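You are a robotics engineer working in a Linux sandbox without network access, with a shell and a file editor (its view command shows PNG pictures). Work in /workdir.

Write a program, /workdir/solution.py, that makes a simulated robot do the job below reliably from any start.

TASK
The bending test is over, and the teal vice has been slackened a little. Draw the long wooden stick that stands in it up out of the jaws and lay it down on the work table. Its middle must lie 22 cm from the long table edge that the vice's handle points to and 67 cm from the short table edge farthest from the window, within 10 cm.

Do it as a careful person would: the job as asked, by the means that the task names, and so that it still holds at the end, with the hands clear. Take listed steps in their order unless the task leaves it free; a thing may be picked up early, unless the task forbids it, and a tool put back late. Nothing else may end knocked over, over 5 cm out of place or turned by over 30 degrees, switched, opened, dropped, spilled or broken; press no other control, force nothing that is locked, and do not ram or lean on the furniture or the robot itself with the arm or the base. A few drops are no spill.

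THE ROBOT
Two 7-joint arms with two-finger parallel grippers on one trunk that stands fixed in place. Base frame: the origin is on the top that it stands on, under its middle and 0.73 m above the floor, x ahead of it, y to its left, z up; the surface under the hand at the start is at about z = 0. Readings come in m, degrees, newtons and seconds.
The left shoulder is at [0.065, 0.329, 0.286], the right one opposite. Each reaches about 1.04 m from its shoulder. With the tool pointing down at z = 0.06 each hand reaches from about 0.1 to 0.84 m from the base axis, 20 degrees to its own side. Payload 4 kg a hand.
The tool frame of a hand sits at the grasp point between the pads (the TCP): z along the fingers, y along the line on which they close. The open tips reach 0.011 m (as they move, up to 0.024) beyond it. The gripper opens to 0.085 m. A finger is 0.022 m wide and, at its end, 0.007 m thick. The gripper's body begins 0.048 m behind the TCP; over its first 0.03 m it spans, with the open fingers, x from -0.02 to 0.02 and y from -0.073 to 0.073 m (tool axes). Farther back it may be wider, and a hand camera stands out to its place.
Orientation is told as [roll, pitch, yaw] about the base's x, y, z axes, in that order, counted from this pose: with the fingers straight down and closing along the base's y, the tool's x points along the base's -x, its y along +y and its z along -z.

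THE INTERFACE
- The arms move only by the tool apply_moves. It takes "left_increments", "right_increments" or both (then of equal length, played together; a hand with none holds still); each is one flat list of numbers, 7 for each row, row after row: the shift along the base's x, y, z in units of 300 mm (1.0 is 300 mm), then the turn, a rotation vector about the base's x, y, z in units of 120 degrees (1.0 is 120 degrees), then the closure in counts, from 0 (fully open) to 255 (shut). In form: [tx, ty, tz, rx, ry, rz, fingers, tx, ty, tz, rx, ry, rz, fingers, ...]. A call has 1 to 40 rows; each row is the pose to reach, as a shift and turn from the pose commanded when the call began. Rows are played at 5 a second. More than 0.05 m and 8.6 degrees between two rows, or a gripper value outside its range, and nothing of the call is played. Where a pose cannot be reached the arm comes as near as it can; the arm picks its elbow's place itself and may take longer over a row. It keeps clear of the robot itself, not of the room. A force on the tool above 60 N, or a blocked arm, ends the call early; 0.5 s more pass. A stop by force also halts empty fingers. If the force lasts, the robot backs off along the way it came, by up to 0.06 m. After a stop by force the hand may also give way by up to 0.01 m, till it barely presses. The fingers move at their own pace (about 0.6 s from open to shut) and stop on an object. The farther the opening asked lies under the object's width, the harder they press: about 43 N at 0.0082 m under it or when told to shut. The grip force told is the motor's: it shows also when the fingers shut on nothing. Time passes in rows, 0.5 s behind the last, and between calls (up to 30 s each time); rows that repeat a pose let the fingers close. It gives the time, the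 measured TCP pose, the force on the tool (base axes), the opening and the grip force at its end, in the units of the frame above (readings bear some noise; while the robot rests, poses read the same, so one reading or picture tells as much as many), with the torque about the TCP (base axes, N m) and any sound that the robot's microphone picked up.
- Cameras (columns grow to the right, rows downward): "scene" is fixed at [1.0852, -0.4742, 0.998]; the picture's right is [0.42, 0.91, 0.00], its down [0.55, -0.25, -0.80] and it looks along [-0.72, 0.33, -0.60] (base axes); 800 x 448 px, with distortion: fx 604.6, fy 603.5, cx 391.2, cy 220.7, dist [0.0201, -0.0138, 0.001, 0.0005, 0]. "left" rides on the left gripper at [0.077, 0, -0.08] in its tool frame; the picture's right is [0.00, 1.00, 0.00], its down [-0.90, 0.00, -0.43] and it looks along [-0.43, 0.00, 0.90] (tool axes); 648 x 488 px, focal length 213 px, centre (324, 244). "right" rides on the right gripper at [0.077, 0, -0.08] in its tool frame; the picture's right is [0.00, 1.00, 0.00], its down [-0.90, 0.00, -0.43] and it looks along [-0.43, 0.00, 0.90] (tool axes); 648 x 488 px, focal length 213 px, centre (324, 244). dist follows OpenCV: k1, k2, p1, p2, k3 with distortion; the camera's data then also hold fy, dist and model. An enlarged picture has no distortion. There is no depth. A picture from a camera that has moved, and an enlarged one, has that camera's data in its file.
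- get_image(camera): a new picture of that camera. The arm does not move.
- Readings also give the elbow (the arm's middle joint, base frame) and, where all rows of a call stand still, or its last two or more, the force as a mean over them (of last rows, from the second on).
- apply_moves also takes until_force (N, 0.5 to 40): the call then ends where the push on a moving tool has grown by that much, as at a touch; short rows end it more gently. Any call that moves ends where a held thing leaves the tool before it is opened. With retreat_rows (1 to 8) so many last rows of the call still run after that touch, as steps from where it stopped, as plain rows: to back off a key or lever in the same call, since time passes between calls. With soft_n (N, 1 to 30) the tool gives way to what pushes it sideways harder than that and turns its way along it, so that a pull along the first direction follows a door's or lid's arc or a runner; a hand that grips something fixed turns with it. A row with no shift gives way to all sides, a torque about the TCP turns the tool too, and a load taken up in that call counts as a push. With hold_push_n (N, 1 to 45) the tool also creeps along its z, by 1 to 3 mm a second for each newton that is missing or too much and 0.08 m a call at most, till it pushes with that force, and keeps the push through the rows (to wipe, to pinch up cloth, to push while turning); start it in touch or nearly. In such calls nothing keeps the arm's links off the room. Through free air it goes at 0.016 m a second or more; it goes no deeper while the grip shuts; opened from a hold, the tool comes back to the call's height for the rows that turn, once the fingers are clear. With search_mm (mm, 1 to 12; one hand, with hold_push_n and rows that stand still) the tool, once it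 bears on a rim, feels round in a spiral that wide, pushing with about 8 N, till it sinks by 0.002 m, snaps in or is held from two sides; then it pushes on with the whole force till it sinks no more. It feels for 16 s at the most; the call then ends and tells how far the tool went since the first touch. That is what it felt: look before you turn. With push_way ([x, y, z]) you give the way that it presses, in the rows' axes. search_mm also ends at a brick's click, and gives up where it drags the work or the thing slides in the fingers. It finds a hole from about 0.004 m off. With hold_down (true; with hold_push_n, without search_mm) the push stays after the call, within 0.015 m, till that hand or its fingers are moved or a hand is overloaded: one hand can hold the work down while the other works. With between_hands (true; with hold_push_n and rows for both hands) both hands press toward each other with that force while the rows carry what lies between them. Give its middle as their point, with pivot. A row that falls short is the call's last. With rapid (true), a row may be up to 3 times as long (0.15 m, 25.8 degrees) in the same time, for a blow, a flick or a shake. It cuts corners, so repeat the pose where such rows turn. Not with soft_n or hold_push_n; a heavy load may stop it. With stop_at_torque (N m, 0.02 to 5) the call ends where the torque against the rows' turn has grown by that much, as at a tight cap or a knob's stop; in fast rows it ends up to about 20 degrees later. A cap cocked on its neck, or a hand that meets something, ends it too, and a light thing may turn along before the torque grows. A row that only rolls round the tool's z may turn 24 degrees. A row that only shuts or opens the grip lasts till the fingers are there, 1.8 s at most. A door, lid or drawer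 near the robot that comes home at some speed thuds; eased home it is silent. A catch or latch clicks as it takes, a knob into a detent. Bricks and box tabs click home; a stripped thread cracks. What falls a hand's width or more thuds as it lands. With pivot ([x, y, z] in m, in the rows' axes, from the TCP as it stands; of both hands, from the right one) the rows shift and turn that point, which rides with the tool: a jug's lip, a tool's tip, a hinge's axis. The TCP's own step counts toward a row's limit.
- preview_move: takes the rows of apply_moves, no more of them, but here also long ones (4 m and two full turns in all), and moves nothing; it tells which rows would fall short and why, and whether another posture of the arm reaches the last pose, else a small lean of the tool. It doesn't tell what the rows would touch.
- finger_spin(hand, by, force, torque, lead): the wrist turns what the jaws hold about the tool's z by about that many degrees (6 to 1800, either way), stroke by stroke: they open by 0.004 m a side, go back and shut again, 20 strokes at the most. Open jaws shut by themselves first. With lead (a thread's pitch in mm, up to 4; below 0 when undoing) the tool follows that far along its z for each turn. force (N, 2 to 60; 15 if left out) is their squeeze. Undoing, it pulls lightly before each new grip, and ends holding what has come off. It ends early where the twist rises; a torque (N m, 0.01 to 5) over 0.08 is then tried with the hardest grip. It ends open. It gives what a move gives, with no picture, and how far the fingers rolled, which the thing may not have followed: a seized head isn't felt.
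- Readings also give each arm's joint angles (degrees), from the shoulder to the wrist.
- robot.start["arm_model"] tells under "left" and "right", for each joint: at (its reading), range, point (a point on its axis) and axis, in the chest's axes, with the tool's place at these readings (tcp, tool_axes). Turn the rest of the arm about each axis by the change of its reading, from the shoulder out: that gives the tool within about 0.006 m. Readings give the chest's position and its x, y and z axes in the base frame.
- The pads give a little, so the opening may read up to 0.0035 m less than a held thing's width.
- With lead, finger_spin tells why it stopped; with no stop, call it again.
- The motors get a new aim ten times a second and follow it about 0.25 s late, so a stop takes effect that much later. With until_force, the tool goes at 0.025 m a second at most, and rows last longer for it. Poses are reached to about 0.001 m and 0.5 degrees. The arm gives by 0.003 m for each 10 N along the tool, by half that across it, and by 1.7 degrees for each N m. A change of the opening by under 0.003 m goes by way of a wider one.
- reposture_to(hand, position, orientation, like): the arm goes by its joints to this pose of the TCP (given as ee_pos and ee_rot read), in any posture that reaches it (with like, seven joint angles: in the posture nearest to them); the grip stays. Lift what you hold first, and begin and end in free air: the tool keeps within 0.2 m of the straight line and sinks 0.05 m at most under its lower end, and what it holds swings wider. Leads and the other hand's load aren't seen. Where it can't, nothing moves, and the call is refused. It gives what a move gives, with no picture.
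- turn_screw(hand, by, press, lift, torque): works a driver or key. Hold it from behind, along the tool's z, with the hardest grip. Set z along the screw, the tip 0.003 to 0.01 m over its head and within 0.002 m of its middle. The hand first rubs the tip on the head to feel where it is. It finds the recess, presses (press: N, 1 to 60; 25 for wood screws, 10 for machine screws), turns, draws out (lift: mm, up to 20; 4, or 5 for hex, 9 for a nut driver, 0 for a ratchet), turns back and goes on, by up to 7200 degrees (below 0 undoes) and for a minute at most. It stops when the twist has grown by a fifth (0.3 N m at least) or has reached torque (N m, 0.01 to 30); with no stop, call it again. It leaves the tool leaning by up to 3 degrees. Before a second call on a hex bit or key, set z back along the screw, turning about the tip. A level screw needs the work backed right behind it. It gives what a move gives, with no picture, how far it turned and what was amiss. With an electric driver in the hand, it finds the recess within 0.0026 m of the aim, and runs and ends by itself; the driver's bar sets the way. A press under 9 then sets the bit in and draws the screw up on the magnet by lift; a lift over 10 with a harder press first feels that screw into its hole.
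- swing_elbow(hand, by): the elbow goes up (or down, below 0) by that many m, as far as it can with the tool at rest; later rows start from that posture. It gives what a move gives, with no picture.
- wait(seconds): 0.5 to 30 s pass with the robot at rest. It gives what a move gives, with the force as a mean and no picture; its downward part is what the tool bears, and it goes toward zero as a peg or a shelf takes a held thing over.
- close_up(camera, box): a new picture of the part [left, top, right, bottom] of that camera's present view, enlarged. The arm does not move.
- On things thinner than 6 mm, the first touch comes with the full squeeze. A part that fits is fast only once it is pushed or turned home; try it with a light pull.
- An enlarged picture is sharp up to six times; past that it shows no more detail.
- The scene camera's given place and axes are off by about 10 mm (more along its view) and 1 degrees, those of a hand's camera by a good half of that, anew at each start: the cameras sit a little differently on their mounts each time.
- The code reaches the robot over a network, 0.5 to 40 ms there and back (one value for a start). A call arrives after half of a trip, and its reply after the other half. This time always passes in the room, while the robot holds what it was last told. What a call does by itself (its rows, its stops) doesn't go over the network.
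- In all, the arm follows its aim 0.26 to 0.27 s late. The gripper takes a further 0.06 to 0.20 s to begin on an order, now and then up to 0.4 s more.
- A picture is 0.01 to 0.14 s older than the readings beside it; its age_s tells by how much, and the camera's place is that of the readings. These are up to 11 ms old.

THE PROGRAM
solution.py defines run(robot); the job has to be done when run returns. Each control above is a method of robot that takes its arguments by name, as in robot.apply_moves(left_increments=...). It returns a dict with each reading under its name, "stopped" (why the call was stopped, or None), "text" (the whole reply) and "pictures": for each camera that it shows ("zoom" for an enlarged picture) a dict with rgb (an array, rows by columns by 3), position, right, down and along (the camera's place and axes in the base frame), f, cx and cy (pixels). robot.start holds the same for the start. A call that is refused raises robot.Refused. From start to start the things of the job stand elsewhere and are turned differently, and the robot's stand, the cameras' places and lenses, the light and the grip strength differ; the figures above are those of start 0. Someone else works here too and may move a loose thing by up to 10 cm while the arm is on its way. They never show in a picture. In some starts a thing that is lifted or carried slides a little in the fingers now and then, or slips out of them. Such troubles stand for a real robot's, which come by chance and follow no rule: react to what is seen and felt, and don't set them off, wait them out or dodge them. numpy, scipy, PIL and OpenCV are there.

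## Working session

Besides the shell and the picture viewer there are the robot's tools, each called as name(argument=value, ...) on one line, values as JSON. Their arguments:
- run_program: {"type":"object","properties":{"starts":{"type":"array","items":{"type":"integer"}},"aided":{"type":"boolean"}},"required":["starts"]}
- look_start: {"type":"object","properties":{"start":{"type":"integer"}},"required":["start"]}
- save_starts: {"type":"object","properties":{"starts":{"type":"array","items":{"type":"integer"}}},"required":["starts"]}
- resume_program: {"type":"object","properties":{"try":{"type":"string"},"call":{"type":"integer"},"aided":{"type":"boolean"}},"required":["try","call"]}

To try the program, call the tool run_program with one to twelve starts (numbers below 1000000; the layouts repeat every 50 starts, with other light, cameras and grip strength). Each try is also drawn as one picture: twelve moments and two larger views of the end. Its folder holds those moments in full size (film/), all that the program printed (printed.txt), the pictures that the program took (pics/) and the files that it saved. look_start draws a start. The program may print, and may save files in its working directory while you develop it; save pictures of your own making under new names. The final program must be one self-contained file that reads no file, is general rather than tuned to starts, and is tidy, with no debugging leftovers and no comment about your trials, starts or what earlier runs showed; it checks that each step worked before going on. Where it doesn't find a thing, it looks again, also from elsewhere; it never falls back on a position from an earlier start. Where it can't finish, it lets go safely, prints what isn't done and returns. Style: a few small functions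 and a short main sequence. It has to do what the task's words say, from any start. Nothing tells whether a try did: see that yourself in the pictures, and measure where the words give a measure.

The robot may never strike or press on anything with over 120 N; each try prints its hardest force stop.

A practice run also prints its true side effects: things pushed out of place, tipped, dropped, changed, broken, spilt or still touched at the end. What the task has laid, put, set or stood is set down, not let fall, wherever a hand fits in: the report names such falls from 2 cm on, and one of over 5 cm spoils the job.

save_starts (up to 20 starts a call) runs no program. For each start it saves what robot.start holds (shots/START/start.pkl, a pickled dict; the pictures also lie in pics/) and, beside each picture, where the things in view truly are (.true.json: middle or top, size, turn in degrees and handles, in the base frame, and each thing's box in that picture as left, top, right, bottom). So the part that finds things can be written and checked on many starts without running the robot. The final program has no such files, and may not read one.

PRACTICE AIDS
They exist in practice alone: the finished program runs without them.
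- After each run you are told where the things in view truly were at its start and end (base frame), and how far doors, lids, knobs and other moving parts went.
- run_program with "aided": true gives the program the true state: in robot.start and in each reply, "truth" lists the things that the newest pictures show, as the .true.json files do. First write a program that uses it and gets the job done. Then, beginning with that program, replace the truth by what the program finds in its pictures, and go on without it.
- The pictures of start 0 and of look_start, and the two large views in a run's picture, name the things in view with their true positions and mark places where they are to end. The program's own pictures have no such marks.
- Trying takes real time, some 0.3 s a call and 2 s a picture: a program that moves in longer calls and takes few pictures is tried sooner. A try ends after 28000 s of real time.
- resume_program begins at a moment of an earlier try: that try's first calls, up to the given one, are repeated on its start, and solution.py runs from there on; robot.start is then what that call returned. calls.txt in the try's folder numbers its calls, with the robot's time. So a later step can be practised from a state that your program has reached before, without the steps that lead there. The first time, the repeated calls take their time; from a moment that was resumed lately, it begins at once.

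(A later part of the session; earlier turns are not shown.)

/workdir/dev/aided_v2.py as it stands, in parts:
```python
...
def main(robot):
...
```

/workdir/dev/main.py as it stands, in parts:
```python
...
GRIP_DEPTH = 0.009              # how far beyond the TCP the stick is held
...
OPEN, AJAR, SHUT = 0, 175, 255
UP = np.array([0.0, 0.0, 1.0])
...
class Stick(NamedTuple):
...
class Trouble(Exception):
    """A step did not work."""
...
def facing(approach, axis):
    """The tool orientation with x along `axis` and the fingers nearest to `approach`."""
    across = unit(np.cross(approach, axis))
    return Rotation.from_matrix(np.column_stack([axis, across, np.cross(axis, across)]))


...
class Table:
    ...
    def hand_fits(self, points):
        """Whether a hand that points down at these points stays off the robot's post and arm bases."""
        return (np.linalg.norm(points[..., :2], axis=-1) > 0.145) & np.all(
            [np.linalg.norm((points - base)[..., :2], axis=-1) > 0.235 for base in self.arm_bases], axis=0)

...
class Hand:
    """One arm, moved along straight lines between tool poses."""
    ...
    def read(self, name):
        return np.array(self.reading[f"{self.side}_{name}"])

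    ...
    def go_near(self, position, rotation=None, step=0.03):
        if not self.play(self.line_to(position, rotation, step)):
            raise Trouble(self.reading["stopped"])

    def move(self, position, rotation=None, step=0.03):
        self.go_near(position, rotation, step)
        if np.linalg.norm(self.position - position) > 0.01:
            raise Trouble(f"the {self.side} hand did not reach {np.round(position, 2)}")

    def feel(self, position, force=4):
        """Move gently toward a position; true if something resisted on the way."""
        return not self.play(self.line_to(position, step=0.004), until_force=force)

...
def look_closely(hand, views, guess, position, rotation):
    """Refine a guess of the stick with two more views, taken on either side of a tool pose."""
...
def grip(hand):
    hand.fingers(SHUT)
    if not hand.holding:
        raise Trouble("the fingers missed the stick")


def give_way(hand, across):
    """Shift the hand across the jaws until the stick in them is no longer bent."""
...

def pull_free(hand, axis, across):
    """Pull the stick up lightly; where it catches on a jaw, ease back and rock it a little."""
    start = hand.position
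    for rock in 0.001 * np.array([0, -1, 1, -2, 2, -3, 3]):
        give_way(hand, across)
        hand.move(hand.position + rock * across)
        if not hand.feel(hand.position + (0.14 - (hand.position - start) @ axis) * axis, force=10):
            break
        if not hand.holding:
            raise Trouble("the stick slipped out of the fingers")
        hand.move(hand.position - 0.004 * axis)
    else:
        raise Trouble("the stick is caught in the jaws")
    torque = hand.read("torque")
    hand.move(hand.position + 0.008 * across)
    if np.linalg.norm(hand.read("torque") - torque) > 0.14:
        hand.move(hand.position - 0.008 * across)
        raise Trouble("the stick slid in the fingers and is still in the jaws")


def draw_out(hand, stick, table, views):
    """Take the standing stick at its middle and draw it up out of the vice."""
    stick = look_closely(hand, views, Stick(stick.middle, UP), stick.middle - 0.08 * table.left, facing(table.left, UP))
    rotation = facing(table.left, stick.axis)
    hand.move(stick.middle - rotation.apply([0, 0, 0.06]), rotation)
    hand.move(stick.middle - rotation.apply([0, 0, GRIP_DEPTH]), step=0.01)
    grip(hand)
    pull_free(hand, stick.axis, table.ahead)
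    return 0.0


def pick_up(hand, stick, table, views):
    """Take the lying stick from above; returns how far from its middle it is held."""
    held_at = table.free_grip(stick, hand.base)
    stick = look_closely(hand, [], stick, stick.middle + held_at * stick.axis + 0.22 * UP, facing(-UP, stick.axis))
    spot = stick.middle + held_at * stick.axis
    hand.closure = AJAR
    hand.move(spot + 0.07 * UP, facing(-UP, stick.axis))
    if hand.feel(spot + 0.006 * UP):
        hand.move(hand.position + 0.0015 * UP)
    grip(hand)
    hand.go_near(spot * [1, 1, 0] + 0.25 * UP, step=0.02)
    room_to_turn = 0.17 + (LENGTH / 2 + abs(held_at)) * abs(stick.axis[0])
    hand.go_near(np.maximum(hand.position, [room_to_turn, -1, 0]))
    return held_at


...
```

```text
truly, at the start (base frame, m): long wooden stick middle [0.335, 0.322, 0.308], turned 0.0 degrees; work table top [0.285, -0.09, 0.0], turned 0.0 degrees; long wooden stick middle [0.335, 0.322, 0.475], turned to -0.0 degrees (shut 0.0, open 100.0); long wooden stick middle [0.335, 0.322, 0.419], turned to -0.0 degrees (shut 0.0, open 100.0); long wooden stick middle [0.335, 0.322, 0.531], turned to -0.0 degrees (shut 0.0, open 100.0); long wooden stick middle [0.335, 0.322, 0.363], turned to -0.0 degrees (shut 0.0, open 100.0); long wooden stick middle [0.335, 0.322, 0.587], turned to 0.0 degrees (shut 0.0, open 100.0); long wooden stick middle [0.335, 0.322, 0.252], turned to 0.0 degrees (shut 0.0, open 100.0); long wooden stick middle [0.334, 0.322, 0.196], turned to 0.0 degrees (shut 0.0, open 100.0); long wooden stick middle [0.334, 0.322, 0.14], turned to 0.0 degrees (shut 0.0, open 100.0); long wooden stick middle [0.334, 0.322, 0.084], turned to 0.0 degrees (shut 0.0, open 100.0); pine block middle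 [0.4, 0.07, 0.019], turned 0.0 degrees; tape measure middle [0.4, -0.1, 0.033], turned 30.0 degrees; vice handle middle [0.251, 0.344, 0.05], turned to 780.0 degrees (shut 0.0, open 4368.0); vice jaw middle [0.31, 0.344, 0.047], slid to 0.0065 (shut 0.0, open 0.036); spare wooden stick middle [0.589, 0.044, 0.003], turned to -0.0 degrees (shut 0.0, open 100.0)
truly, at the end (base frame, m): long wooden stick middle [0.148, 0.011, 0.005], turned 0.0 degrees; work table top [0.285, -0.09, 0.0], turned 0.0 degrees; long wooden stick middle [0.148, -0.101, 0.005], turned to -0.0 degrees (shut 0.0, open 100.0); pencil middle [0.23, -0.09, 0.004], turned 84.0 degrees; long wooden stick middle [0.148, -0.045, 0.005], turned to -0.0 degrees (shut 0.0, open 100.0); long wooden stick middle [0.149, -0.157, 0.005], turned to -0.0 degrees (shut 0.0, open 100.0); long wooden stick middle [0.149, -0.213, 0.005], turned to 0.0 degrees (shut 0.0, open 100.0); stick offcut middle [0.26, 0.04, 0.003], turned 20.0 degrees; long wooden stick middle [0.147, 0.067, 0.005], turned to 0.0 degrees (shut 0.0, open 100.0); tape measure middle [0.4, -0.1, 0.033], turned 30.0 degrees; stick offcut middle [0.32, 0.005, 0.003], turned -15.0 degrees; vice handle middle [0.251, 0.344, 0.05], turned to 780.0 degrees (shut 0.0, open 4368.0); short wooden stick middle [0.115, 0.502, 0.003], turned to -0.0 degrees (shut 0.0, open 100.0); short wooden stick middle [0.147, 0.451, 0.003], turned to -0.0 degrees (shut 0.0, open 100.0); long wooden stick middle [0.149, -0.269, 0.005], turned to 0.0 degrees (shut 0.0, open 100.0); stick offcut middle [0.29, 0.085, 0.003], turned 5.0 degrees
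truly, parts that move: long wooden stick turns from 0 (shut) to 100 (open) degrees: -0 at the start, -0 to -0 on the way, -0 at the end; long wooden stick turns from 0 (shut) to 100 (open) degrees: -0 at the start, -0 to -0 on the way, -0 at the end; long wooden stick turns from 0 (shut) to 100 (open) degrees: -0 at the start, -0 to -0 on the way, -0 at the end; long wooden stick turns from 0 (shut) to 100 (open) degrees: -0 at the start, -0 to -0 on the way, -0 at the end; long wooden stick turns from 0 (shut) to 100 (open) degrees: 0 at the start, 0 to 0 on the way, 0 at the end; long wooden stick turns from 0 (shut) to 100 (open) degrees: 0 at the start, 0 to 0 on the way, 0 at the end; long wooden stick turns from 0 (shut) to 100 (open) degrees: 0 at the start, 0 to 0 on the way, 0 at the end; long wooden stick turns from 0 (shut) to 100 (open) degrees: 0 at the start, 0 to 0.2 on the way, 0 at the end
Done: the stick lies on the table, its middle 1 cm from the goal.

start 11517: the program ran to its end; ended at 95 s after 47 calls; force stops 0; side effects: none; picture: runs/014_start11517/film.png
truly, at the start (base frame, m): long wooden stick middle [0.335, 0.322, 0.308], turned 0.0 degrees; work table top [0.285, -0.09, 0.0], turned 0.0 degrees; long wooden stick middle [0.335, 0.322, 0.475], turned to -0.0 degrees (shut 0.0, open 100.0); long wooden stick middle [0.335, 0.322, 0.419], turned to -0.0 degrees (shut 0.0, open 100.0); long wooden stick middle [0.335, 0.322, 0.531], turned to -0.0 degrees (shut 0.0, open 100.0); long wooden stick middle [0.335, 0.322, 0.363], turned to -0.0 degrees (shut 0.0, open 100.0); long wooden stick middle [0.335, 0.322, 0.587], turned to 0.0 degrees (shut 0.0, open 100.0); long wooden stick middle [0.335, 0.322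, 0.252], turned to 0.0 degrees (shut 0.0, open 100.0); long wooden stick middle [0.334, 0.322, 0.196], turned to 0.0 degrees (shut 0.0, open 100.0); long wooden stick middle [0.334, 0.322, 0.14], turned to 0.0 degrees (shut 0.0, open 100.0); long wooden stick middle [0.334, 0.322, 0.084], turned to 0.0 degrees (shut 0.0, open 100.0); pine block middle [0.4, 0.07, 0.019], turned 0.0 degrees; tape measure middle [0.4, -0.1, 0.033], turned 30.0 degrees; vice jaw middle [0.31, 0.344, 0.047], slid to 0.0065 (shut 0.0, open 0.036); vice handle middle [0.251, 0.344, 0.05], turned to 780.0 degrees (shut 0.0, open 4368.0); spare wooden stick middle [0.589, 0.044, 0.003], turned to -0.0 degrees (shut 0.0, open 100.0)
truly, at the end (base frame, m): long wooden stick middle [0.149, 0.011, 0.005], turned 0.0 degrees; work table top [0.285, -0.09, 0.0], turned 0.0 degrees; long wooden stick middle [0.148, -0.101, 0.005], turned to -0.0 degrees (shut 0.0, open 100.0); pencil middle [0.23, -0.09, 0.004], turned 84.0 degrees; long wooden stick middle [0.148, -0.045, 0.005], turned to 0.0 degrees (shut 0.0, open 100.0); long wooden stick middle [0.148, -0.157, 0.005], turned to -0.0 degrees (shut 0.0, open 100.0); long wooden stick middle [0.147, -0.213, 0.005], turned to -0.0 degrees (shut 0.0, open 100.0); stick offcut middle [0.26, 0.04, 0.003], turned 20.0 degrees; long wooden stick middle [0.149, 0.067, 0.005], turned to -0.0 degrees (shut 0.0, open 100.0); tape measure middle [0.4, -0.1, 0.033], turned 30.0 degrees; stick offcut middle [0.32, 0.005, 0.003], turned -15.0 degrees; long wooden stick middle [0.147, -0.269, 0.005], turned to -0.0 degrees (shut 0.0, open 100.0); stick offcut middle [0.29, 0.085, 0.003], turned 5.0 degrees; long wooden stick middle [0.149, 0.123, 0.005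], turned to -0.0 degrees (shut 0.0, open 100.0)
truly, parts that move: long wooden stick turns from 0 (shut) to 100 (open) degrees: -0 at the start, -0 to -0 on the way, -0 at the end; long wooden stick turns from 0 (shut) to 100 (open) degrees: -0 at the start, -0 to -0 on the way, -0 at the end; long wooden stick turns from 0 (shut) to 100 (open) degrees: -0 at the start, -0 to -0 on the way, -0 at the end; long wooden stick turns from 0 (shut) to 100 (open) degrees: -0 at the start, -0 to -0 on the way, -0 at the end; long wooden stick turns from 0 (shut) to 100 (open) degrees: 0 at the start, 0 to 0 on the way, 0 at the end; long wooden stick turns from 0 (shut) to 100 (open) degrees: 0 at the start, 0 to 0 on the way, 0 at the end; long wooden stick turns from 0 (shut) to 100 (open) degrees: 0 at the start, 0 to 0 on the way, 0 at the end; long wooden stick turns from 0 (shut) to 100 (open) degrees: 0 at the start, 0 to 0.1 on the way, 0.1 at the end
Done: the stick lies on the table, its middle 1 cm from the goal.

start 12569: the program ran to its end; ended at 96 s after 47 calls; force stops 0; side effects: none; picture: runs/014_start12569/film.png
truly, at the start (base frame, m): long wooden stick middle [0.335, 0.272, 0.308], turned 0.0 degrees; work table top [0.285, -0.14, 0.0], turned 0.0 degrees; long wooden stick middle [0.335, 0.272, 0.531], turned to -0.0 degrees (shut 0.0, open 100.0); long wooden stick middle [0.335, 0.272, 0.475], turned to -0.0 degrees (shut 0.0, open 100.0); long wooden stick middle [0.335, 0.272, 0.587], turned to 0.0 degrees (shut 0.0, open 100.0); long wooden stick middle [0.335, 0.272, 0.419], turned to -0.0 degrees (shut 0.0, open 100.0); long wooden stick middle [0.335, 0.272, 0.363], turned to -0.0 degrees (shut 0.0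, open 100.0); long wooden stick middle [0.335, 0.272, 0.252], turned to 0.0 degrees (shut 0.0, open 100.0); long wooden stick middle [0.334, 0.272, 0.196], turned to 0.0 degrees (shut 0.0, open 100.0); long wooden stick middle [0.334, 0.272, 0.14], turned to 0.0 degrees (shut 0.0, open 100.0); long wooden stick middle [0.334, 0.272, 0.084], turned to 0.0 degrees (shut 0.0, open 100.0); pine block middle [0.4, 0.02, 0.019], turned 0.0 degrees
truly, at the end (base frame, m): long wooden stick middle [0.141, -0.031, 0.005], turned 0.0 degrees; work table top [0.285, -0.14, 0.0], turned 0.0 degrees; long wooden stick middle [0.141, -0.087, 0.005], turned to -0.0 degrees (shut 0.0, open 100.0); long wooden stick middle [0.141, -0.142, 0.005], turned to -0.0 degrees (shut 0.0, open 100.0); pencil middle [0.23, -0.14, 0.004], turned 84.0 degrees; stick offcut middle [0.26, -0.01, 0.003], turned 20.0 degrees; long wooden stick middle [0.141, 0.025, 0.005], turned to 0.0 degrees (shut 0.0, open 100.0); long wooden stick middle [0.141, -0.198, 0.005], turned to 0.0 degrees (shut 0.0, open 100.0); stick offcut middle [0.32, -0.045, 0.003], turned -15.0 degrees; stick offcut middle [0.29, 0.035, 0.003], turned 5.0 degrees; long wooden stick middle [0.141, 0.081, 0.005], turned to 0.0 degrees (shut 0.0, open 100.0); tape measure middle [0.4, -0.15, 0.033], turned 30.0 degrees; long wooden stick middle [0.14, -0.254, 0.005], turned to 0.0 degrees (shut 0.0, open 100.0); short wooden stick middle [0.125, 0.438, 0.003], turned to 0.0 degrees (shut 0.0, open 100.0); vice handle middle [0.251, 0.294, 0.05], turned to 780.0 degrees (shut 0.0, open 4368.0); short wooden stick middle [0.157, 0.387, 0.003], turned to 0.0 degrees (shut 0.0, open 100.0)
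truly, parts that move: long wooden stick turns from 0 (shut) to 100 (open) degrees: -0 at the start, -0 to -0 on the way, -0 at the end; long wooden stick turns from 0 (shut) to 100 (open) degrees: -0 at the start, -0 to -0 on the way, -0 at the end; long wooden stick turns from 0 (shut) to 100 (open) degrees: 0 at the start, 0 to 0 on the way, 0 at the end; long wooden stick turns from 0 (shut) to 100 (open) degrees: -0 at the start, -0 to -0 on the way, -0 at the end; long wooden stick turns from 0 (shut) to 100 (open) degrees: -0 at the start, -0 to -0 on the way, -0 at the end; long wooden stick turns from 0 (shut) to 100 (open) degrees: 0 at the start, 0 to 0 on the way, 0 at the end; long wooden stick turns from 0 (shut) to 100 (open) degrees: 0 at the start, 0 to 0 on the way, 0 at the end; long wooden stick turns from 0 (shut) to 100 (open) degrees: 0 at the start, 0 to 0.1 on the way, -0 at the end
Done: the stick lies on the table, its middle 1 cm from the goal.
```

```bash
cd /workdir; cut -c1-200 runs/014_start6255/log.txt | sed -n 10,34p
cat dev/main.py > solution.py; cat >> solution.py <<'EOF'


def run(robot):
    right = Hand(robot, "right")
    R = facing(-UP, np.array([0, 1.0, 0]))
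    for x, y in [(0.135, -0.07), (0.135, -0.09), (0.135, -0.107), (0.10, -0.10), (0.17, -0.12), (0.135, -0.13)]:
        right.closure = SHUT
        right.go_near(np.array([x + 0.11, y, 0.27]), R)
        out = []
        for z in (0.12, 0.05, 0.028):
            right.go_near(np.array([x, y, z]), R, step=0.02)
            out.append((np.round(right.position - [x, y, z], 3).tolist(), right.read("ee_rot").tolist()))
        print(x, y, round(np.linalg.norm(np.array([x, y, 0]) - right.base), 3), out, right.read("joint angles").tolist())
        right.go_near(np.array([x, y, 0.15]), R)
EOF
```

```text
near Stick(middle=array([0.32706726, 0.2679877 , 0.3075    ]), axis=array([0., 0., 1.]))
   right [0.3275, 0.2067, 0.3084] [-0.9, -0.4, -0.4] [0.01, 0.02, 0.03] 0.0851 [37.2, 39.6, -3.3, 124.3, -127.2, 78.3, 168.6] 35.4 []
   right [0.3284, 0.2602, 0.306] [0.0, -0.4, -0.1] [-0.02, 0.02, 0.0] 0.0851 [42.2, 41.9, -4.7, 117.3, -132.1, 73.2, 166.9] 37.5 []
   right [0.3308, 0.2596, 0.3064] [3.3, 0.1, 0.1] [0.05, -0.24, -0.05] 0.0065 [42.2, 41.9, -4.5, 117.3, -132.4, 73.3, 167.4] 40.5 []
push 3.6029421838504656 [ 0.03 -0.22 -0.02]
   right [0.332, 0.2605, 0.3064] [2.9, -0.3, 0.5] [-0.05, -0.15, -0.03] 0.0065 [42.1, 41.9, -4.5, 116.8, -131.9, 72.9, 166.7] 44.1 []
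push 2.49787399724725 [-0.03 -0.2  -0.04]
   right [0.3336, 0.2604, 0.3064] [1.1, -0.8, -0.6] [-0.05, -0.02, -0.04] 0.0065 [41.9, 42.0, -4.5, 116.6, -131.5, 73.0, 166.3] 47.8 []
push 0.08951332565326894 [-0.01 -0.08 -0.01]
   right [0.3338, 0.2602, 0.3064] [-0.3, -0.8, -0.4] [-0.03, -0.06, -0.01] 0.0065 [41.9, 42.0, -4.5, 116.6, -131.5, 73.0, 166.3] 51.4 []
   right [0.3337, 0.2606, 0.3201] [0.4, -0.4, 0.5] [0.03, 0.01, -0.04] 0.0065 [42.0, 40.2, -4.5, 116.4, -131.4, 71.9, 164.9] 53.9 ["stopped in row 10 (right hand): the force on the tool changed by as 
   right [0.3332, 0.2605, 0.3152] [0.7, 0.4, 3.8] [0.0, -0.02, 0.01] 0.0065 [42.1, 40.8, -4.4, 116.6, -131.6, 72.2, 165.5] 55.0 []
push 0.8963724443532954 [ 0.03 -0.04 -0.01]
   right [0.3339, 0.2599, 0.3127] [-0.3, 0.3, -1.6] [0.03, -0.04, -0.03] 0.0065 [42.0, 40.9, -4.3, 116.6, -131.5, 72.2, 165.5] 58.6 []
push -0.19473381710009316 [-0.02 -0.03  0.  ]
   right [0.3338, 0.2599, 0.3132] [0.4, -0.3, -1.8] [-0.05, -0.01, -0.05] 0.0065 [42.0, 40.9, -4.3, 116.6, -131.4, 72.2, 165.4] 62.3 []
   right [0.3332, 0.2602, 0.3216] [0.6, -0.6, 1.1] [0.14, -0.03, -0.01] 0.0065 [42.0, 40.0, -4.4, 116.5, -131.3, 72.0, 164.8] 64.3 ["stopped in row 8 (right hand): the force on the tool changed by as 
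   right [0.3332, 0.2606, 0.3146] [1.6, 0.1, 2.4] [0.02, -0.06, -0.02] 0.0065 [42.2, 40.8, -4.3, 116.6, -131.7, 72.3, 165.5] 65.5 []
push -0.3947033561313714 [ 0.07 -0.07  0.01]
   right [0.334, 0.2611, 0.3129] [-0.1, -0.1, -0.1] [-0.02, 0.02, 0.0] 0.0065 [42.2, 41.0, -4.2, 116.4, -131.5, 72.1, 165.2] 69.3 []
   right [0.3346, 0.2604, 0.4472] [0.4, -0.1, -0.5] [-0.02, -0.02, -0.02] 0.0063 [41.4, 24.4, -4.9, 110.3, -123.9, 58.5, 145.4] 77.4 []
   right [0.3419, 0.2608, 0.4471] [0.4, -0.4, -0.4] [-0.02, 0.01, 0.02] 0.0063 [40.9, 25.0, -4.7, 109.3, -123.0, 58.7, 144.5] 78.5 []
   right [0.2506, -0.0382, 0.2711] [-0.5, 0.3, -0.2] [0.04, -0.03, -0.02] 0.0067 [63.1, 7.6, 7.4, 105.3, -1.1, 66.8, 35.6] 83.6 []
place Stick(middle=array([ 0.14069812, -0.03880858,  0.        ]), axis=array([-0.01745241,  0.9998477 ,  0.        ]))
   right [0.1408, -0.0382, 0.1204] [0.0, 0.3, -0.3] [0.03, 0.0, 0.02] 0.0067 [76.8, 16.9, 3.1, 128.4, -1.6, 34.5, 18.3] 87.9 []
```

run_program(starts=[0], aided=true)

```text
start 0: the program ran to its end; ended at 65 s after 30 calls; force stops 0; side effects: none; picture: runs/015_start0/film.png
truly, at the start (base frame, m): long wooden stick middle [0.335, 0.272, 0.308], turned 0.0 degrees; work table top [0.285, -0.14, 0.0], turned 0.0 degrees; long wooden stick middle [0.335, 0.272, 0.419], turned to -0.0 degrees (shut 0.0, open 100.0); long wooden stick middle [0.335, 0.272, 0.475], turned to -0.0 degrees (shut 0.0, open 100.0); long wooden stick middle [0.335, 0.272, 0.363], turned to -0.0 degrees (shut 0.0, open 100.0); long wooden stick middle [0.335, 0.272, 0.531], turned to -0.0 degrees (shut 0.0, open 100.0); long wooden stick middle [0.335, 0.272, 0.587], turned to 0.0 degrees (shut 0.0, open 100.0); long wooden stick middle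 [0.335, 0.272, 0.252], turned to 0.0 degrees (shut 0.0, open 100.0); long wooden stick middle [0.334, 0.272, 0.196], turned to 0.0 degrees (shut 0.0, open 100.0); long wooden stick middle [0.334, 0.272, 0.14], turned to 0.0 degrees (shut 0.0, open 100.0); long wooden stick middle [0.334, 0.272, 0.084], turned to 0.0 degrees (shut 0.0, open 100.0); vice jaw middle [0.31, 0.294, 0.047], slid to 0.0065 (shut 0.0, open 0.036); vice handle middle [0.251, 0.294, 0.05], turned to 780.0 degrees (shut 0.0, open 4368.0); pine block middle [0.4, 0.02, 0.019], turned 0.0 degrees; long wooden stick middle [0.334, 0.272, 0.028], turned to 0.0 degrees (shut 0.0, open 100.0); tape measure middle [0.4, -0.15, 0.033], turned 30.0 degrees
truly, at the end (base frame, m): long wooden stick middle [0.335, 0.272, 0.308], turned 0.0 degrees; work table top [0.285, -0.14, 0.0], turned 0.0 degrees; long wooden stick middle [0.335, 0.272, 0.419], turned to -0.0 degrees (shut 0.0, open 100.0); long wooden stick middle [0.335, 0.272, 0.475], turned to -0.0 degrees (shut 0.0, open 100.0); long wooden stick middle [0.335, 0.272, 0.363], turned to -0.0 degrees (shut 0.0, open 100.0); long wooden stick middle [0.335, 0.272, 0.531], turned to -0.0 degrees (shut 0.0, open 100.0); pencil middle [0.23, -0.14, 0.004], turned 84.0 degrees; long wooden stick middle [0.335, 0.272, 0.587], turned to 0.0 degrees (shut 0.0, open 100.0); long wooden stick middle [0.335, 0.272, 0.252], turned to 0.0 degrees (shut 0.0, open 100.0); stick offcut middle [0.26, -0.01, 0.003], turned 20.0 degrees; stick offcut middle [0.32, -0.045, 0.003], turned -15.0 degrees; long wooden stick middle [0.334, 0.272, 0.196], turned to 0.0 degrees (shut 0.0, open 100.0); stick offcut middle [0.29, 0.035, 0.003], turned 5.0 degrees; tape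 measure middle [0.4, -0.15, 0.033], turned 30.0 degrees; marker pen middle [0.28, -0.36, 0.009], turned 20.0 degrees; long wooden stick middle [0.334, 0.272, 0.14], turned to 0.0 degrees (shut 0.0, open 100.0)
truly, parts that move: long wooden stick turns from 0 (shut) to 100 (open) degrees: -0 at the start, -0 to -0 on the way, -0 at the end; long wooden stick turns from 0 (shut) to 100 (open) degrees: -0 at the start, -0 to -0 on the way, -0 at the end; long wooden stick turns from 0 (shut) to 100 (open) degrees: -0 at the start, -0 to -0 on the way, -0 at the end; long wooden stick turns from 0 (shut) to 100 (open) degrees: -0 at the start, -0 to -0 on the way, -0 at the end; long wooden stick turns from 0 (shut) to 100 (open) degrees: 0 at the start, 0 to 0 on the way, 0 at the end; long wooden stick turns from 0 (shut) to 100 (open) degrees: 0 at the start, 0 to 0 on the way, 0 at the end; long wooden stick turns from 0 (shut) to 100 (open) degrees: 0 at the start, 0 to 0 on the way, 0 at the end; long wooden stick turns from 0 (shut) to 100 (open) degrees: 0 at the start, 0 to 0 on the way, 0 at the end
0.135 -0.07 0.271 [([0.0, -0.0, 0.0], [-0.1, 0.2, -89.9]), ([0.0, -0.001, -0.0], [-0.2, 0.0, -89.9]), ([-0.0, 0.001, 0.0], [-0.1, 0.0, -90.4])] [73.4, 30.8, -0.2, 138.9, -0.2, 10.3, 16.2]
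0.135 -0.09 0.251 [([-0.0, 0.001, -0.0], [0.0, 0.0, -89.9]), ([0.0, -0.001, 0.001], [0.0, 0.0, -89.9]), ([-0.001, 0.0, 0.0], [0.0, 0.0, -90.4])] [72.6, 30.2, 0.2, 142.5, -0.9, 7.2, 18.1]
0.135 -0.107 0.235 [([-0.0, 0.001, -0.0], [-0.1, -0.1, -89.9]), ([-0.0, -0.001, 0.0], [-0.1, -0.1, -89.9]), ([0.0, 0.001, 0.0], [-0.1, -0.1, -89.9])] [63.8, 30.4, -9.5, 144.9, 42.9, 7.0, -24.7]
0.1 -0.1 0.233 [([-0.0, -0.001, -0.0], [-0.5, -0.1, -90.1]), ([-0.0, 0.0, 0.0], [0.1, 0.1, -90.1]), ([0.001, 0.001, -0.0], [0.1, 0.1, -90.1])] [65.1, 31.8, -19.5, 145.1, 66.8, 11.1, -58.3]
0.17 -0.12 0.237 [([-0.001, 0.0, -0.001], [-0.1, 0.0, -90.0]), ([0.0, 0.0, -0.0], [-0.1, 0.0, -90.0]), ([0.0, -0.0, -0.0], [-0.1, 0.0, -90.0])] [45.9, 32.1, -21.2, 144.5, 65.0, 12.2, -38.6]
0.135 -0.13 0.214 [([-0.0, 0.0, 0.0], [0.4, -0.2, -90.1]), ([0.002, 0.001, 0.018], [-0.1, -0.4, -89.8]), ([0.001, 0.003, 0.031], [-0.2, -0.5, -89.9])] [19.1, 59.5, -86.1, 145.0, 73.6, 63.3, -68.9]
```

```bash
cd /workdir; sed -i 's/axis=-1) > 0.235 for base/axis=-1) > 0.24 for base/' dev/main.py
grep -v '# DEV' dev/main.py | python -c "
import sys,re
s=sys.stdin.read()
s=re.sub(r'\n{4,}','\n\n\n',s)
open('solution.py','w').write(s)"
wc -l solution.py; awk 'length>118{print FILENAME": "FNR": "length}' solution.py; python -m pyflakes solution.py 2>&1 | head; python -m py_compile solution.py && echo ok; grep -n -i -E 'log\(|open\(|truth|start [0-9]|DEV|trial' solution.py; sed -n 1,50p solution.py
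```

```text
523 solution.py
solution.py: 439: 120
python3.13: No module named pyflakes
ok
82:    colour = np.log(rgb / np.median(rgb[grey >= np.percentile(grey, 80)], axis=0))
103:    light = np.log(picture["rgb"].mean(2) + 40)
"""Draw the long stick out of the vice and lay it on the work table.

The right hand takes the stick at its middle from the side, so that a quarter
turn brings it level with the fingers pointing down. The robot stands at the
long table edge that the vice's handle points to, with the window to its left.
"""
from typing import NamedTuple

import cv2
import numpy as np
from scipy import ndimage
from scipy.spatial.transform import Rotation

FROM_LONG_EDGE, FROM_SHORT_EDGE = 0.22, 0.67
NEAR_ENOUGH = 0.08              # the 0.10 m allowed, less the error of measuring
LENGTH = 0.615                  # of the long stick
GRIP_DEPTH = 0.009              # how far beyond the TCP the stick is held
ATTEMPTS = 5
OPEN, AJAR, SHUT = 0, 175, 255
UP = np.array([0.0, 0.0, 1.0])
DOWN = Rotation.from_matrix(np.diag([-1.0, 1.0, -1.0]))

# Poses from which the hand camera overlooks the table: TCP and backward tilt.
LOOKOUTS = [((0.46, -0.02, 0.42), 0), ((0.31, -0.04, 0.42), 0), ((0.19, -0.08, 0.40), 13),
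            ((0.27, -0.17, 0.38), 20), ((0.45, -0.18, 0.40), 5), ((0.52, 0.08, 0.42), 10)]
READY = np.array([0.25, -0.10, 0.42])

# Maps of the table top are kept on this grid.
CELL = 0.0025
GRID = np.stack(np.meshgrid(np.arange(-0.35, 0.85, CELL), np.arange(-1.0, 1.0, CELL), [0.0],
                            indexing="ij"), -1)[:, :, 0]


class Stick(NamedTuple):
    middle: np.ndarray
    axis: np.ndarray

    @property
    def upright(self):
        return self.axis[2] > 0.9


class Trouble(Exception):
    """A step did not work."""


def unit(vector):
    return np.asarray(vector, float) / np.linalg.norm(vector)
```

```bash
cd /workdir; python - <<'EOF'
import re
s = open('dev/main.py').read()
old = s[s.index('def pull_free'):s.index('def pick_up')]
new = '''def pull_free(hand, axis, across):
    """Pull the stick up lightly; where it catches on a jaw, ease back and rock it a little."""
    start = hand.position
    for rock in 0.001 * np.array([0, -1, 1, -2, 2, -3, 3]):
        give_way(hand, across)
        hand.move(hand.position + rock * across)
        if not hand.feel(hand.position + (0.14 - (hand.position - start) @ axis) * axis, force=10):
            return
        if not hand.holding:
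            raise Trouble("the stick slipped out of the fingers")
        hand.move(hand.position - 0.004 * axis)
    raise Trouble("the stick is caught in the jaws")


def check_free(hand, across):
    """A stick that has left the jaws follows a small step across them without bending."""
    torque = hand.read("torque")
    hand.move(hand.position + 0.008 * across)
    if np.linalg.norm(hand.read("torque") - torque) > 0.14:
        hand.move(hand.position - 0.008 * across)
        raise Trouble("the stick slid in the fingers and is still in the jaws")


def draw_out(hand, stick, table, views):
    """Draw the standing stick up out of the vice; returns how far from its middle it is held."""
    beside = stick.middle - 0.08 * table.left
    stick = look_closely(hand, views, Stick(stick.middle, UP), beside, facing(table.left, UP))
    rotation = facing(table.left, stick.axis)
    hand.move(stick.middle - rotation.apply([0, 0, 0.06]), rotation)
    hand.move(stick.middle - rotation.apply([0, 0, GRIP_DEPTH]), step=0.01)
    grip(hand)
    pull_free(hand, stick.axis, table.ahead)
    check_free(hand, table.ahead)
    return 0.0


'''
s = s.replace(old, new)
open('dev/main.py', 'w').write(s)
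f = ''.join(l for l in s.splitlines(True) if '# DEV' not in l)
open('solution.py', 'w').write(re.sub(r'\n{4,}', '\n\n\n', f))
EOF
python -m py_compile solution.py && echo ok; awk 'length>118{print FNR": "length}' solution.py; sed -n '360,530p' solution.py
python - <<'EOF'
import ast,re
src=open('/workdir/solution.py').read()
t=ast.parse(src)
names=[n.name for n in ast.walk(t) if isinstance(n,(ast.FunctionDef,ast.ClassDef))]+[x.id for n in t.body if isinstance(n,ast.Assign) for tg in n.targets for x in ast.walk(tg) if isinstance(x,ast.Name)]
print([n for n in names if len(re.findall(r'\b'+n+r'\b',src))<2])
EOF
```

```text
ok


# ---------------------------------------------------------------- the steps

def search(hand, views, find, what):
    """Add views, three at least and then one by one, until `find` makes something of them."""
    while True:
        found = find(views) if len(views) >= 3 else None
        if found:
            return found
        if len(views) == len(LOOKOUTS):
            raise Trouble(f"{what} could not be found")
        position, tilt = LOOKOUTS[len(views)]
        hand.go_near(np.array(position), about("y", tilt) * DOWN)
        views.append(hand.look())


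def look_closely(hand, views, guess, position, rotation):
    """Refine a guess of the stick with two more views, taken on either side of a tool pose."""
    views = list(views)
    for aside in (0.08, -0.06):
        hand.go_near(position + rotation.apply([0.05, aside, 0]), rotation)
        views.append(hand.look())
    stick = locate(views, guess, 0.035)
    if stick is None or locate(views[-2:], stick, 0.015) is None:
        raise Trouble("the stick was not seen from near by")
    return stick


def stand_aside(hand, stick):
    """Step the left hand back from the stick, then swing it outward about its own base."""
    position = hand.position + 0.04 * unit((hand.position - stick.middle) * [1, 1, 0])
    position[2] = min(position[2], 0.44)
    hand.go_near(position)
    arm, rotation = hand.position - hand.base, hand.rotation
    swing = 65 - np.degrees(np.arctan2(arm[1], arm[0]))
    hand.play([(hand.base + turn.apply(arm), turn * rotation) for turn in about("z", np.linspace(0, swing, 25))])
    if np.linalg.norm((hand.position - stick.middle)[:2]) < 0.2:
        raise Trouble("the left hand did not get out of the way")


def grip(hand):
    hand.fingers(SHUT)
    if not hand.holding:
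        raise Trouble("the fingers missed the stick")


def give_way(hand, across):
    """Shift the hand across the jaws until the stick in them is no longer bent."""
    for _ in range(3):
        hand.rest(2)
        push = hand.read("force") @ across
        if abs(push) < 0.4:
            return
        hand.move(hand.position + 0.0009 * np.clip(push, -5, 5) * across)


def pull_free(hand, axis, across):
    """Pull the stick up lightly; where it catches on a jaw, ease back and rock it a little."""
    start = hand.position
    for rock in 0.001 * np.array([0, -1, 1, -2, 2, -3, 3]):
        give_way(hand, across)
        hand.move(hand.position + rock * across)
        if not hand.feel(hand.position + (0.14 - (hand.position - start) @ axis) * axis, force=10):
            return
        if not hand.holding:
            raise Trouble("the stick slipped out of the fingers")
        hand.move(hand.position - 0.004 * axis)
    raise Trouble("the stick is caught in the jaws")


def check_free(hand, across):
    """A stick that has left the jaws follows a small step across them without bending."""
    torque = hand.read("torque")
    hand.move(hand.position + 0.008 * across)
    if np.linalg.norm(hand.read("torque") - torque) > 0.14:
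        hand.move(hand.position - 0.008 * across)
        raise Trouble("the stick slid in the fingers and is still in the jaws")


def draw_out(hand, stick, table, views):
    """Draw the standing stick up out of the vice; returns how far from its middle it is held."""
    beside = stick.middle - 0.08 * table.left
    stick = look_closely(hand, views, Stick(stick.middle, UP), beside, facing(table.left, UP))
    rotation = facing(table.left, stick.axis)
    hand.move(stick.middle - rotation.apply([0, 0, 0.06]), rotation)
    hand.move(stick.middle - rotation.apply([0, 0, GRIP_DEPTH]), step=0.01)
    grip(hand)
    pull_free(hand, stick.axis, table.ahead)
    check_free(hand, table.ahead)
    return 0.0


def pick_up(hand, stick, table, views):
    """Take the lying stick from above; returns how far from its middle it is held."""
    held_at = table.free_grip(stick, hand.base)
    stick = look_closely(hand, [], stick, stick.middle + held_at * stick.axis + 0.22 * UP, facing(-UP, stick.axis))
    spot = stick.middle + held_at * stick.axis
    hand.closure = AJAR
    hand.move(spot + 0.07 * UP, facing(-UP, stick.axis))
    if hand.feel(spot + 0.006 * UP):
        hand.move(hand.position + 0.0015 * UP)
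    grip(hand)
    hand.go_near(spot * [1, 1, 0] + 0.25 * UP, step=0.02)
    room_to_turn = 0.17 + (LENGTH / 2 + abs(held_at)) * abs(stick.axis[0])
    hand.go_near(np.maximum(hand.position, [room_to_turn, -1, 0]))
    return held_at


def lay_down(hand, table, held_at):
    """Bring the stick level, look at its place once more and lower it until the table bears."""
    place = table.free_place(held_at)
    hand.move(place.middle + held_at * place.axis + 0.11 * table.ahead + 0.27 * UP, facing(-UP, place.axis))
    view = hand.look()
    table.update(view, Stick(hand.position - GRIP_DEPTH * UP, place.axis))
    place = table.free_place(held_at)
    spot = place.middle + held_at * place.axis
    hand.move(spot + 0.12 * UP, facing(-UP, place.axis))
    hand.move(spot + 0.05 * UP, step=0.02)
    if not (hand.feel(spot + 0.01 * UP) and hand.holding):
        raise Trouble("the stick was not set down")
    hand.fingers(AJAR)


def let_go(hand, table):
    """Lower anything still held until it bears, open the fingers and draw back."""
    if hand.holding:
        hand.feel(hand.position * [1, 1, 0], force=8)
    if hand.closure == SHUT:
        hand.fingers(AJAR)
    hand.go_near(hand.position - hand.rotation.apply([0, 0, 0.12]))
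    hand.closure = OPEN
    hand.go_near(READY, facing(-UP, table.left))


def transfer(hand, stick, table, views):
    """One attempt to take the stick and lay it at the goal; true if it was set down."""
    try:
        hand.go_near(READY, facing(-UP, table.left))
        take = draw_out if stick.upright else pick_up
        lay_down(hand, table, take(hand, stick, table, views))
        return True
    except (Trouble, hand.robot.Refused) as trouble:
        print("Attempt broken off:", trouble)
        return False
    finally:
        let_go(hand, table)


def run(robot):
    left, right = Hand(robot, "left"), Hand(robot, "right")
    try:
        views = []
        table = Table(search(right, views, find_edges, "the table's edges"), [left.base, right.base])
        stick = search(right, views, find_standing, "the stick in the vice")
        for view in views:
            table.update(view, stick)
        stand_aside(left, stick)
        for _ in range(ATTEMPTS):
            laid = transfer(right, stick, table, views)
            views = []
            stick = search(right, views, lambda views: find_standing(views) or find_lying(views, table), "the stick")
            miss = np.linalg.norm(stick.middle - table.goal)
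            if laid and miss < NEAR_ENOUGH:
                print(f"Done: the stick lies on the table, its middle {100 * miss:.0f} cm from the goal.")
                return
        raise Trouble("no attempt succeeded")
    except (Trouble, robot.Refused) as trouble:
        print(f"Not done: the stick has not been confirmed lying at its place ({trouble}).")
['run']
```

run_program(starts=[20,21,22,23,24,25,26,27,28,29,30,31])

```text
start 20: the program ran to its end; ended at 86 s after 43 calls; force stops 0; side effects: none; picture: runs/016_start20/film.png
truly, at the start (base frame, m): long wooden stick middle [0.335, 0.322, 0.308], turned 0.0 degrees; work table top [0.285, -0.09, 0.0], turned 0.0 degrees; long wooden stick middle [0.335, 0.322, 0.419], turned to -0.0 degrees (shut 0.0, open 100.0); long wooden stick middle [0.335, 0.322, 0.475], turned to -0.0 degrees (shut 0.0, open 100.0); long wooden stick middle [0.335, 0.322, 0.363], turned to -0.0 degrees (shut 0.0, open 100.0); long wooden stick middle [0.335, 0.322, 0.531], turned to -0.0 degrees (shut 0.0, open 100.0); long wooden stick middle [0.335, 0.322, 0.587], turned to 0.0 degrees (shut 0.0, open 100.0); long wooden stick middle [0.335, 0.322, 0.252], turned to 0.0 degrees (shut 0.0, open 100.0); long wooden stick middle [0.334, 0.322, 0.196], turned to 0.0 degrees (shut 0.0, open 100.0); long wooden stick middle [0.334, 0.322, 0.14], turned to 0.0 degrees (shut 0.0, open 100.0); long wooden stick middle [0.334, 0.322, 0.084], turned to 0.0 degrees (shut 0.0, open 100.0); vice jaw middle [0.31, 0.344, 0.047], slid to 0.0065 (shut 0.0, open 0.036); vice handle middle [0.251, 0.344, 0.05], turned to 780.0 degrees (shut 0.0, open 4368.0); long wooden stick middle [0.334, 0.322, 0.028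], turned to 0.0 degrees (shut 0.0, open 100.0); short wooden stick middle [0.22, 0.451, 0.003], turned to -0.0 degrees (shut 0.0, open 100.0); pine block middle [0.4, 0.07, 0.019], turned 0.0 degrees
truly, at the end (base frame, m): long wooden stick middle [0.148, 0.006, 0.005], turned 0.0 degrees; work table top [0.285, -0.09, 0.0], turned 0.0 degrees; long wooden stick middle [0.148, -0.106, 0.005], turned to 0.0 degrees (shut 0.0, open 100.0); pencil middle [0.23, -0.09, 0.004], turned 84.0 degrees; long wooden stick middle [0.148, -0.05, 0.005], turned to 0.0 degrees (shut 0.0, open 100.0); long wooden stick middle [0.148, -0.162, 0.005], turned to -0.0 degrees (shut 0.0, open 100.0); stick offcut middle [0.26, 0.04, 0.003], turned 20.0 degrees; long wooden stick middle [0.148, -0.218, 0.005], turned to -0.0 degrees (shut 0.0, open 100.0); long wooden stick middle [0.148, 0.061, 0.005], turned to -0.0 degrees (shut 0.0, open 100.0); short wooden stick middle [0.155, 0.552, 0.003], turned -57.0 degrees; short wooden stick middle [0.122, 0.602, 0.003], turned to 0.0 degrees (shut 0.0, open 100.0); tape measure middle [0.4, -0.1, 0.033], turned 30.0 degrees; stick offcut middle [0.32, 0.005, 0.003], turned -15.0 degrees; short wooden stick middle [0.188, 0.502, 0.003], turned to -0.0 degrees (shut 0.0, open 100.0); short wooden stick middle [0.09, 0.653, 0.003], turned to 0.0 degrees (shut 0.0, open 100.0); stick offcut middle [0.29, 0.085, 0.003], turned 5.0 degrees
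truly, parts that move: long wooden stick turns from 0 (shut) to 100 (open) degrees: -0 at the start, -0 to -0 on the way, -0 at the end; long wooden stick turns from 0 (shut) to 100 (open) degrees: -0 at the start, -0 to -0 on the way, -0 at the end; long wooden stick turns from 0 (shut) to 100 (open) degrees: -0 at the start, -0 to -0 on the way, -0 at the end; long wooden stick turns from 0 (shut) to 100 (open) degrees: -0 at the start, -0 to -0 on the way, -0 at the end; long wooden stick turns from 0 (shut) to 100 (open) degrees: 0 at the start, 0 to 0 on the way, 0 at the end; long wooden stick turns from 0 (shut) to 100 (open) degrees: 0 at the start, 0 to 0 on the way, 0 at the end; long wooden stick turns from 0 (shut) to 100 (open) degrees: 0 at the start, 0 to 0 on the way, 0 at the end; long wooden stick turns from 0 (shut) to 100 (open) degrees: 0 at the start, 0 to 0 on the way, 0 at the end
Done: the stick lies on the table, its middle 1 cm from the goal.

start 21: the program ran to its end; ended at 90 s after 45 calls; force stops 0; side effects: none; picture: runs/016_start21/film.png
truly, at the start (base frame, m): long wooden stick middle [0.335, 0.272, 0.308], turned 0.0 degrees; work table top [0.285, -0.14, 0.0], turned 0.0 degrees; long wooden stick middle [0.335, 0.272, 0.419], turned to -0.0 degrees (shut 0.0, open 100.0); long wooden stick middle [0.335, 0.272, 0.475], turned to -0.0 degrees (shut 0.0, open 100.0); long wooden stick middle [0.335, 0.272, 0.363], turned to -0.0 degrees (shut 0.0, open 100.0); long wooden stick middle [0.335, 0.272, 0.531], turned to -0.0 degrees (shut 0.0, open 100.0); long wooden stick middle [0.335, 0.272, 0.252], turned to 0.0 degrees (shut 0.0, open 100.0); long wooden stick middle [0.334, 0.272, 0.196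], turned to 0.0 degrees (shut 0.0, open 100.0); long wooden stick middle [0.334, 0.272, 0.14], turned to 0.0 degrees (shut 0.0, open 100.0); long wooden stick middle [0.334, 0.272, 0.084], turned to 0.0 degrees (shut 0.0, open 100.0); vice jaw middle [0.31, 0.294, 0.047], slid to 0.0065 (shut 0.0, open 0.036); pine block middle [0.4, 0.02, 0.019], turned 0.0 degrees; vice handle middle [0.251, 0.294, 0.05], turned to 780.0 degrees (shut 0.0, open 4368.0); long wooden stick middle [0.334, 0.272, 0.028], turned to 0.0 degrees (shut 0.0, open 100.0); spare wooden stick middle [0.591, 0.049, 0.003], turned to -0.0 degrees (shut 0.0, open 100.0); spare wooden stick middle [0.589, -0.006, 0.003], turned to -0.0 degrees (shut 0.0, open 100.0)
truly, at the end (base frame, m): long wooden stick middle [0.143, -0.036, 0.005], turned 0.0 degrees; work table top [0.285, -0.14, 0.0], turned 0.0 degrees; long wooden stick middle [0.143, -0.091, 0.005], turned to -0.0 degrees (shut 0.0, open 100.0); pencil middle [0.23, -0.14, 0.004], turned 84.0 degrees; long wooden stick middle [0.143, -0.147, 0.005], turned to -0.0 degrees (shut 0.0, open 100.0); stick offcut middle [0.26, -0.01, 0.003], turned 20.0 degrees; long wooden stick middle [0.143, 0.02, 0.005], turned to 0.0 degrees (shut 0.0, open 100.0); long wooden stick middle [0.143, -0.203, 0.005], turned to -0.0 degrees (shut 0.0, open 100.0); stick offcut middle [0.32, -0.045, 0.003], turned -15.0 degrees; stick offcut middle [0.29, 0.035, 0.003], turned 5.0 degrees; long wooden stick middle [0.143, 0.076, 0.005], turned to 0.0 degrees (shut 0.0, open 100.0); tape measure middle [0.4, -0.15, 0.033], turned 30.0 degrees; long wooden stick middle [0.143, -0.259, 0.005], turned to -0.0 degrees (shut 0.0, open 100.0); pine block middle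 [0.4, 0.02, 0.019], turned 0.0 degrees; short wooden stick middle [0.093, 0.552, 0.003], turned to 0.0 degrees (shut 0.0, open 100.0)
truly, parts that move: long wooden stick turns from 0 (shut) to 100 (open) degrees: -0 at the start, -0 to -0 on the way, -0 at the end; long wooden stick turns from 0 (shut) to 100 (open) degrees: -0 at the start, -0 to -0 on the way, -0 at the end; long wooden stick turns from 0 (shut) to 100 (open) degrees: -0 at the start, -0 to -0 on the way, -0 at the end; long wooden stick turns from 0 (shut) to 100 (open) degrees: -0 at the start, -0 to -0 on the way, -0 at the end; long wooden stick turns from 0 (shut) to 100 (open) degrees: 0 at the start, 0 to 0 on the way, 0 at the end; long wooden stick turns from 0 (shut) to 100 (open) degrees: 0 at the start, 0 to 0 on the way, 0 at the end; long wooden stick turns from 0 (shut) to 100 (open) degrees: 0 at the start, 0 to 0 on the way, -0 at the end; long wooden stick turns from 0 (shut) to 100 (open) degrees: 0 at the start, 0 to 0 on the way, 0 at the end
Done: the stick lies on the table, its middle 1 cm from the goal.

start 22: the program ran to its end; ended at 88 s after 43 calls; force stops 0; side effects: none; picture: runs/016_start22/film.png
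truly, at the start (base frame, m): long wooden stick middle [0.335, 0.272, 0.308], turned 0.0 degrees; work table top [0.285, -0.14, 0.0], turned 0.0 degrees; long wooden stick middle [0.335, 0.272, 0.531], turned to -0.0 degrees (shut 0.0, open 100.0); long wooden stick middle [0.335, 0.272, 0.475], turned to -0.0 degrees (shut 0.0, open 100.0); long wooden stick middle [0.335, 0.272, 0.587], turned to 0.0 degrees (shut 0.0, open 100.0); long wooden stick middle [0.335, 0.272, 0.419], turned to -0.0 degrees (shut 0.0, open 100.0); long wooden stick middle [0.335, 0.272, 0.363], turned to -0.0 degrees (shut 0.0, open 100.0); long wooden stick middle [0.335, 0.272, 0.252], turned to 0.0 degrees (shut 0.0, open 100.0); long wooden stick middle [0.334, 0.272, 0.196], turned to 0.0 degrees (shut 0.0, open 100.0); long wooden stick middle [0.334, 0.272, 0.14], turned to 0.0 degrees (shut 0.0, open 100.0); long wooden stick middle [0.334, 0.272, 0.084], turned to 0.0 degrees (shut 0.0, open 100.0)
truly, at the end (base frame, m): long wooden stick middle [0.139, -0.046, 0.005], turned -1.0 degrees; work table top [0.285, -0.14, 0.0], turned 0.0 degrees; long wooden stick middle [0.139, -0.102, 0.005], turned to -0.0 degrees (shut 0.0, open 100.0); pencil middle [0.23, -0.14, 0.004], turned 84.0 degrees; long wooden stick middle [0.138, -0.158, 0.005], turned to 0.0 degrees (shut 0.0, open 100.0); long wooden stick middle [0.14, 0.01, 0.005], turned to 0.0 degrees (shut 0.0, open 100.0); stick offcut middle [0.26, -0.01, 0.003], turned 20.0 degrees; stick offcut middle [0.32, -0.045, 0.003], turned -15.0 degrees; long wooden stick middle [0.137, -0.214, 0.005], turned to 0.0 degrees (shut 0.0, open 100.0); long wooden stick middle [0.14, 0.066, 0.005], turned to 0.0 degrees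 (shut 0.0, open 100.0); stick offcut middle [0.29, 0.035, 0.003], turned 5.0 degrees; tape measure middle [0.4, -0.15, 0.033], turned 30.0 degrees; vice handle middle [0.251, 0.294, 0.05], turned to 780.0 degrees (shut 0.0, open 4368.0); long wooden stick middle [0.137, -0.27, 0.005], turned to 0.0 degrees (shut 0.0, open 100.0); long wooden stick middle [0.141, 0.122, 0.005], turned to 0.0 degrees (shut 0.0, open 100.0); pine block middle [0.4, 0.02, 0.019], turned 0.0 degrees
truly, parts that move: long wooden stick turns from 0 (shut) to 100 (open) degrees: -0 at the start, -0 to -0 on the way, -0 at the end; long wooden stick turns from 0 (shut) to 100 (open) degrees: -0 at the start, -0 to -0 on the way, -0 at the end; long wooden stick turns from 0 (shut) to 100 (open) degrees: 0 at the start, 0 to 0 on the way, 0 at the end; long wooden stick turns from 0 (shut) to 100 (open) degrees: -0 at the start, -0 to -0 on the way, -0 at the end; long wooden stick turns from 0 (shut) to 100 (open) degrees: -0 at the start, -0 to -0 on the way, -0 at the end; long wooden stick turns from 0 (shut) to 100 (open) degrees: 0 at the start, 0 to 0 on the way, 0 at the end; long wooden stick turns from 0 (shut) to 100 (open) degrees: 0 at the start, 0 to 0 on the way, 0 at the end; long wooden stick turns from 0 (shut) to 100 (open) degrees: 0 at the start, 0 to 0 on the way, 0 at the end
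Done: the stick lies on the table, its middle 1 cm from the goal.

start 23: the program ran to its end; ended at 96 s after 48 calls; force stops 0; side effects: none; picture: runs/016_start23/film.png
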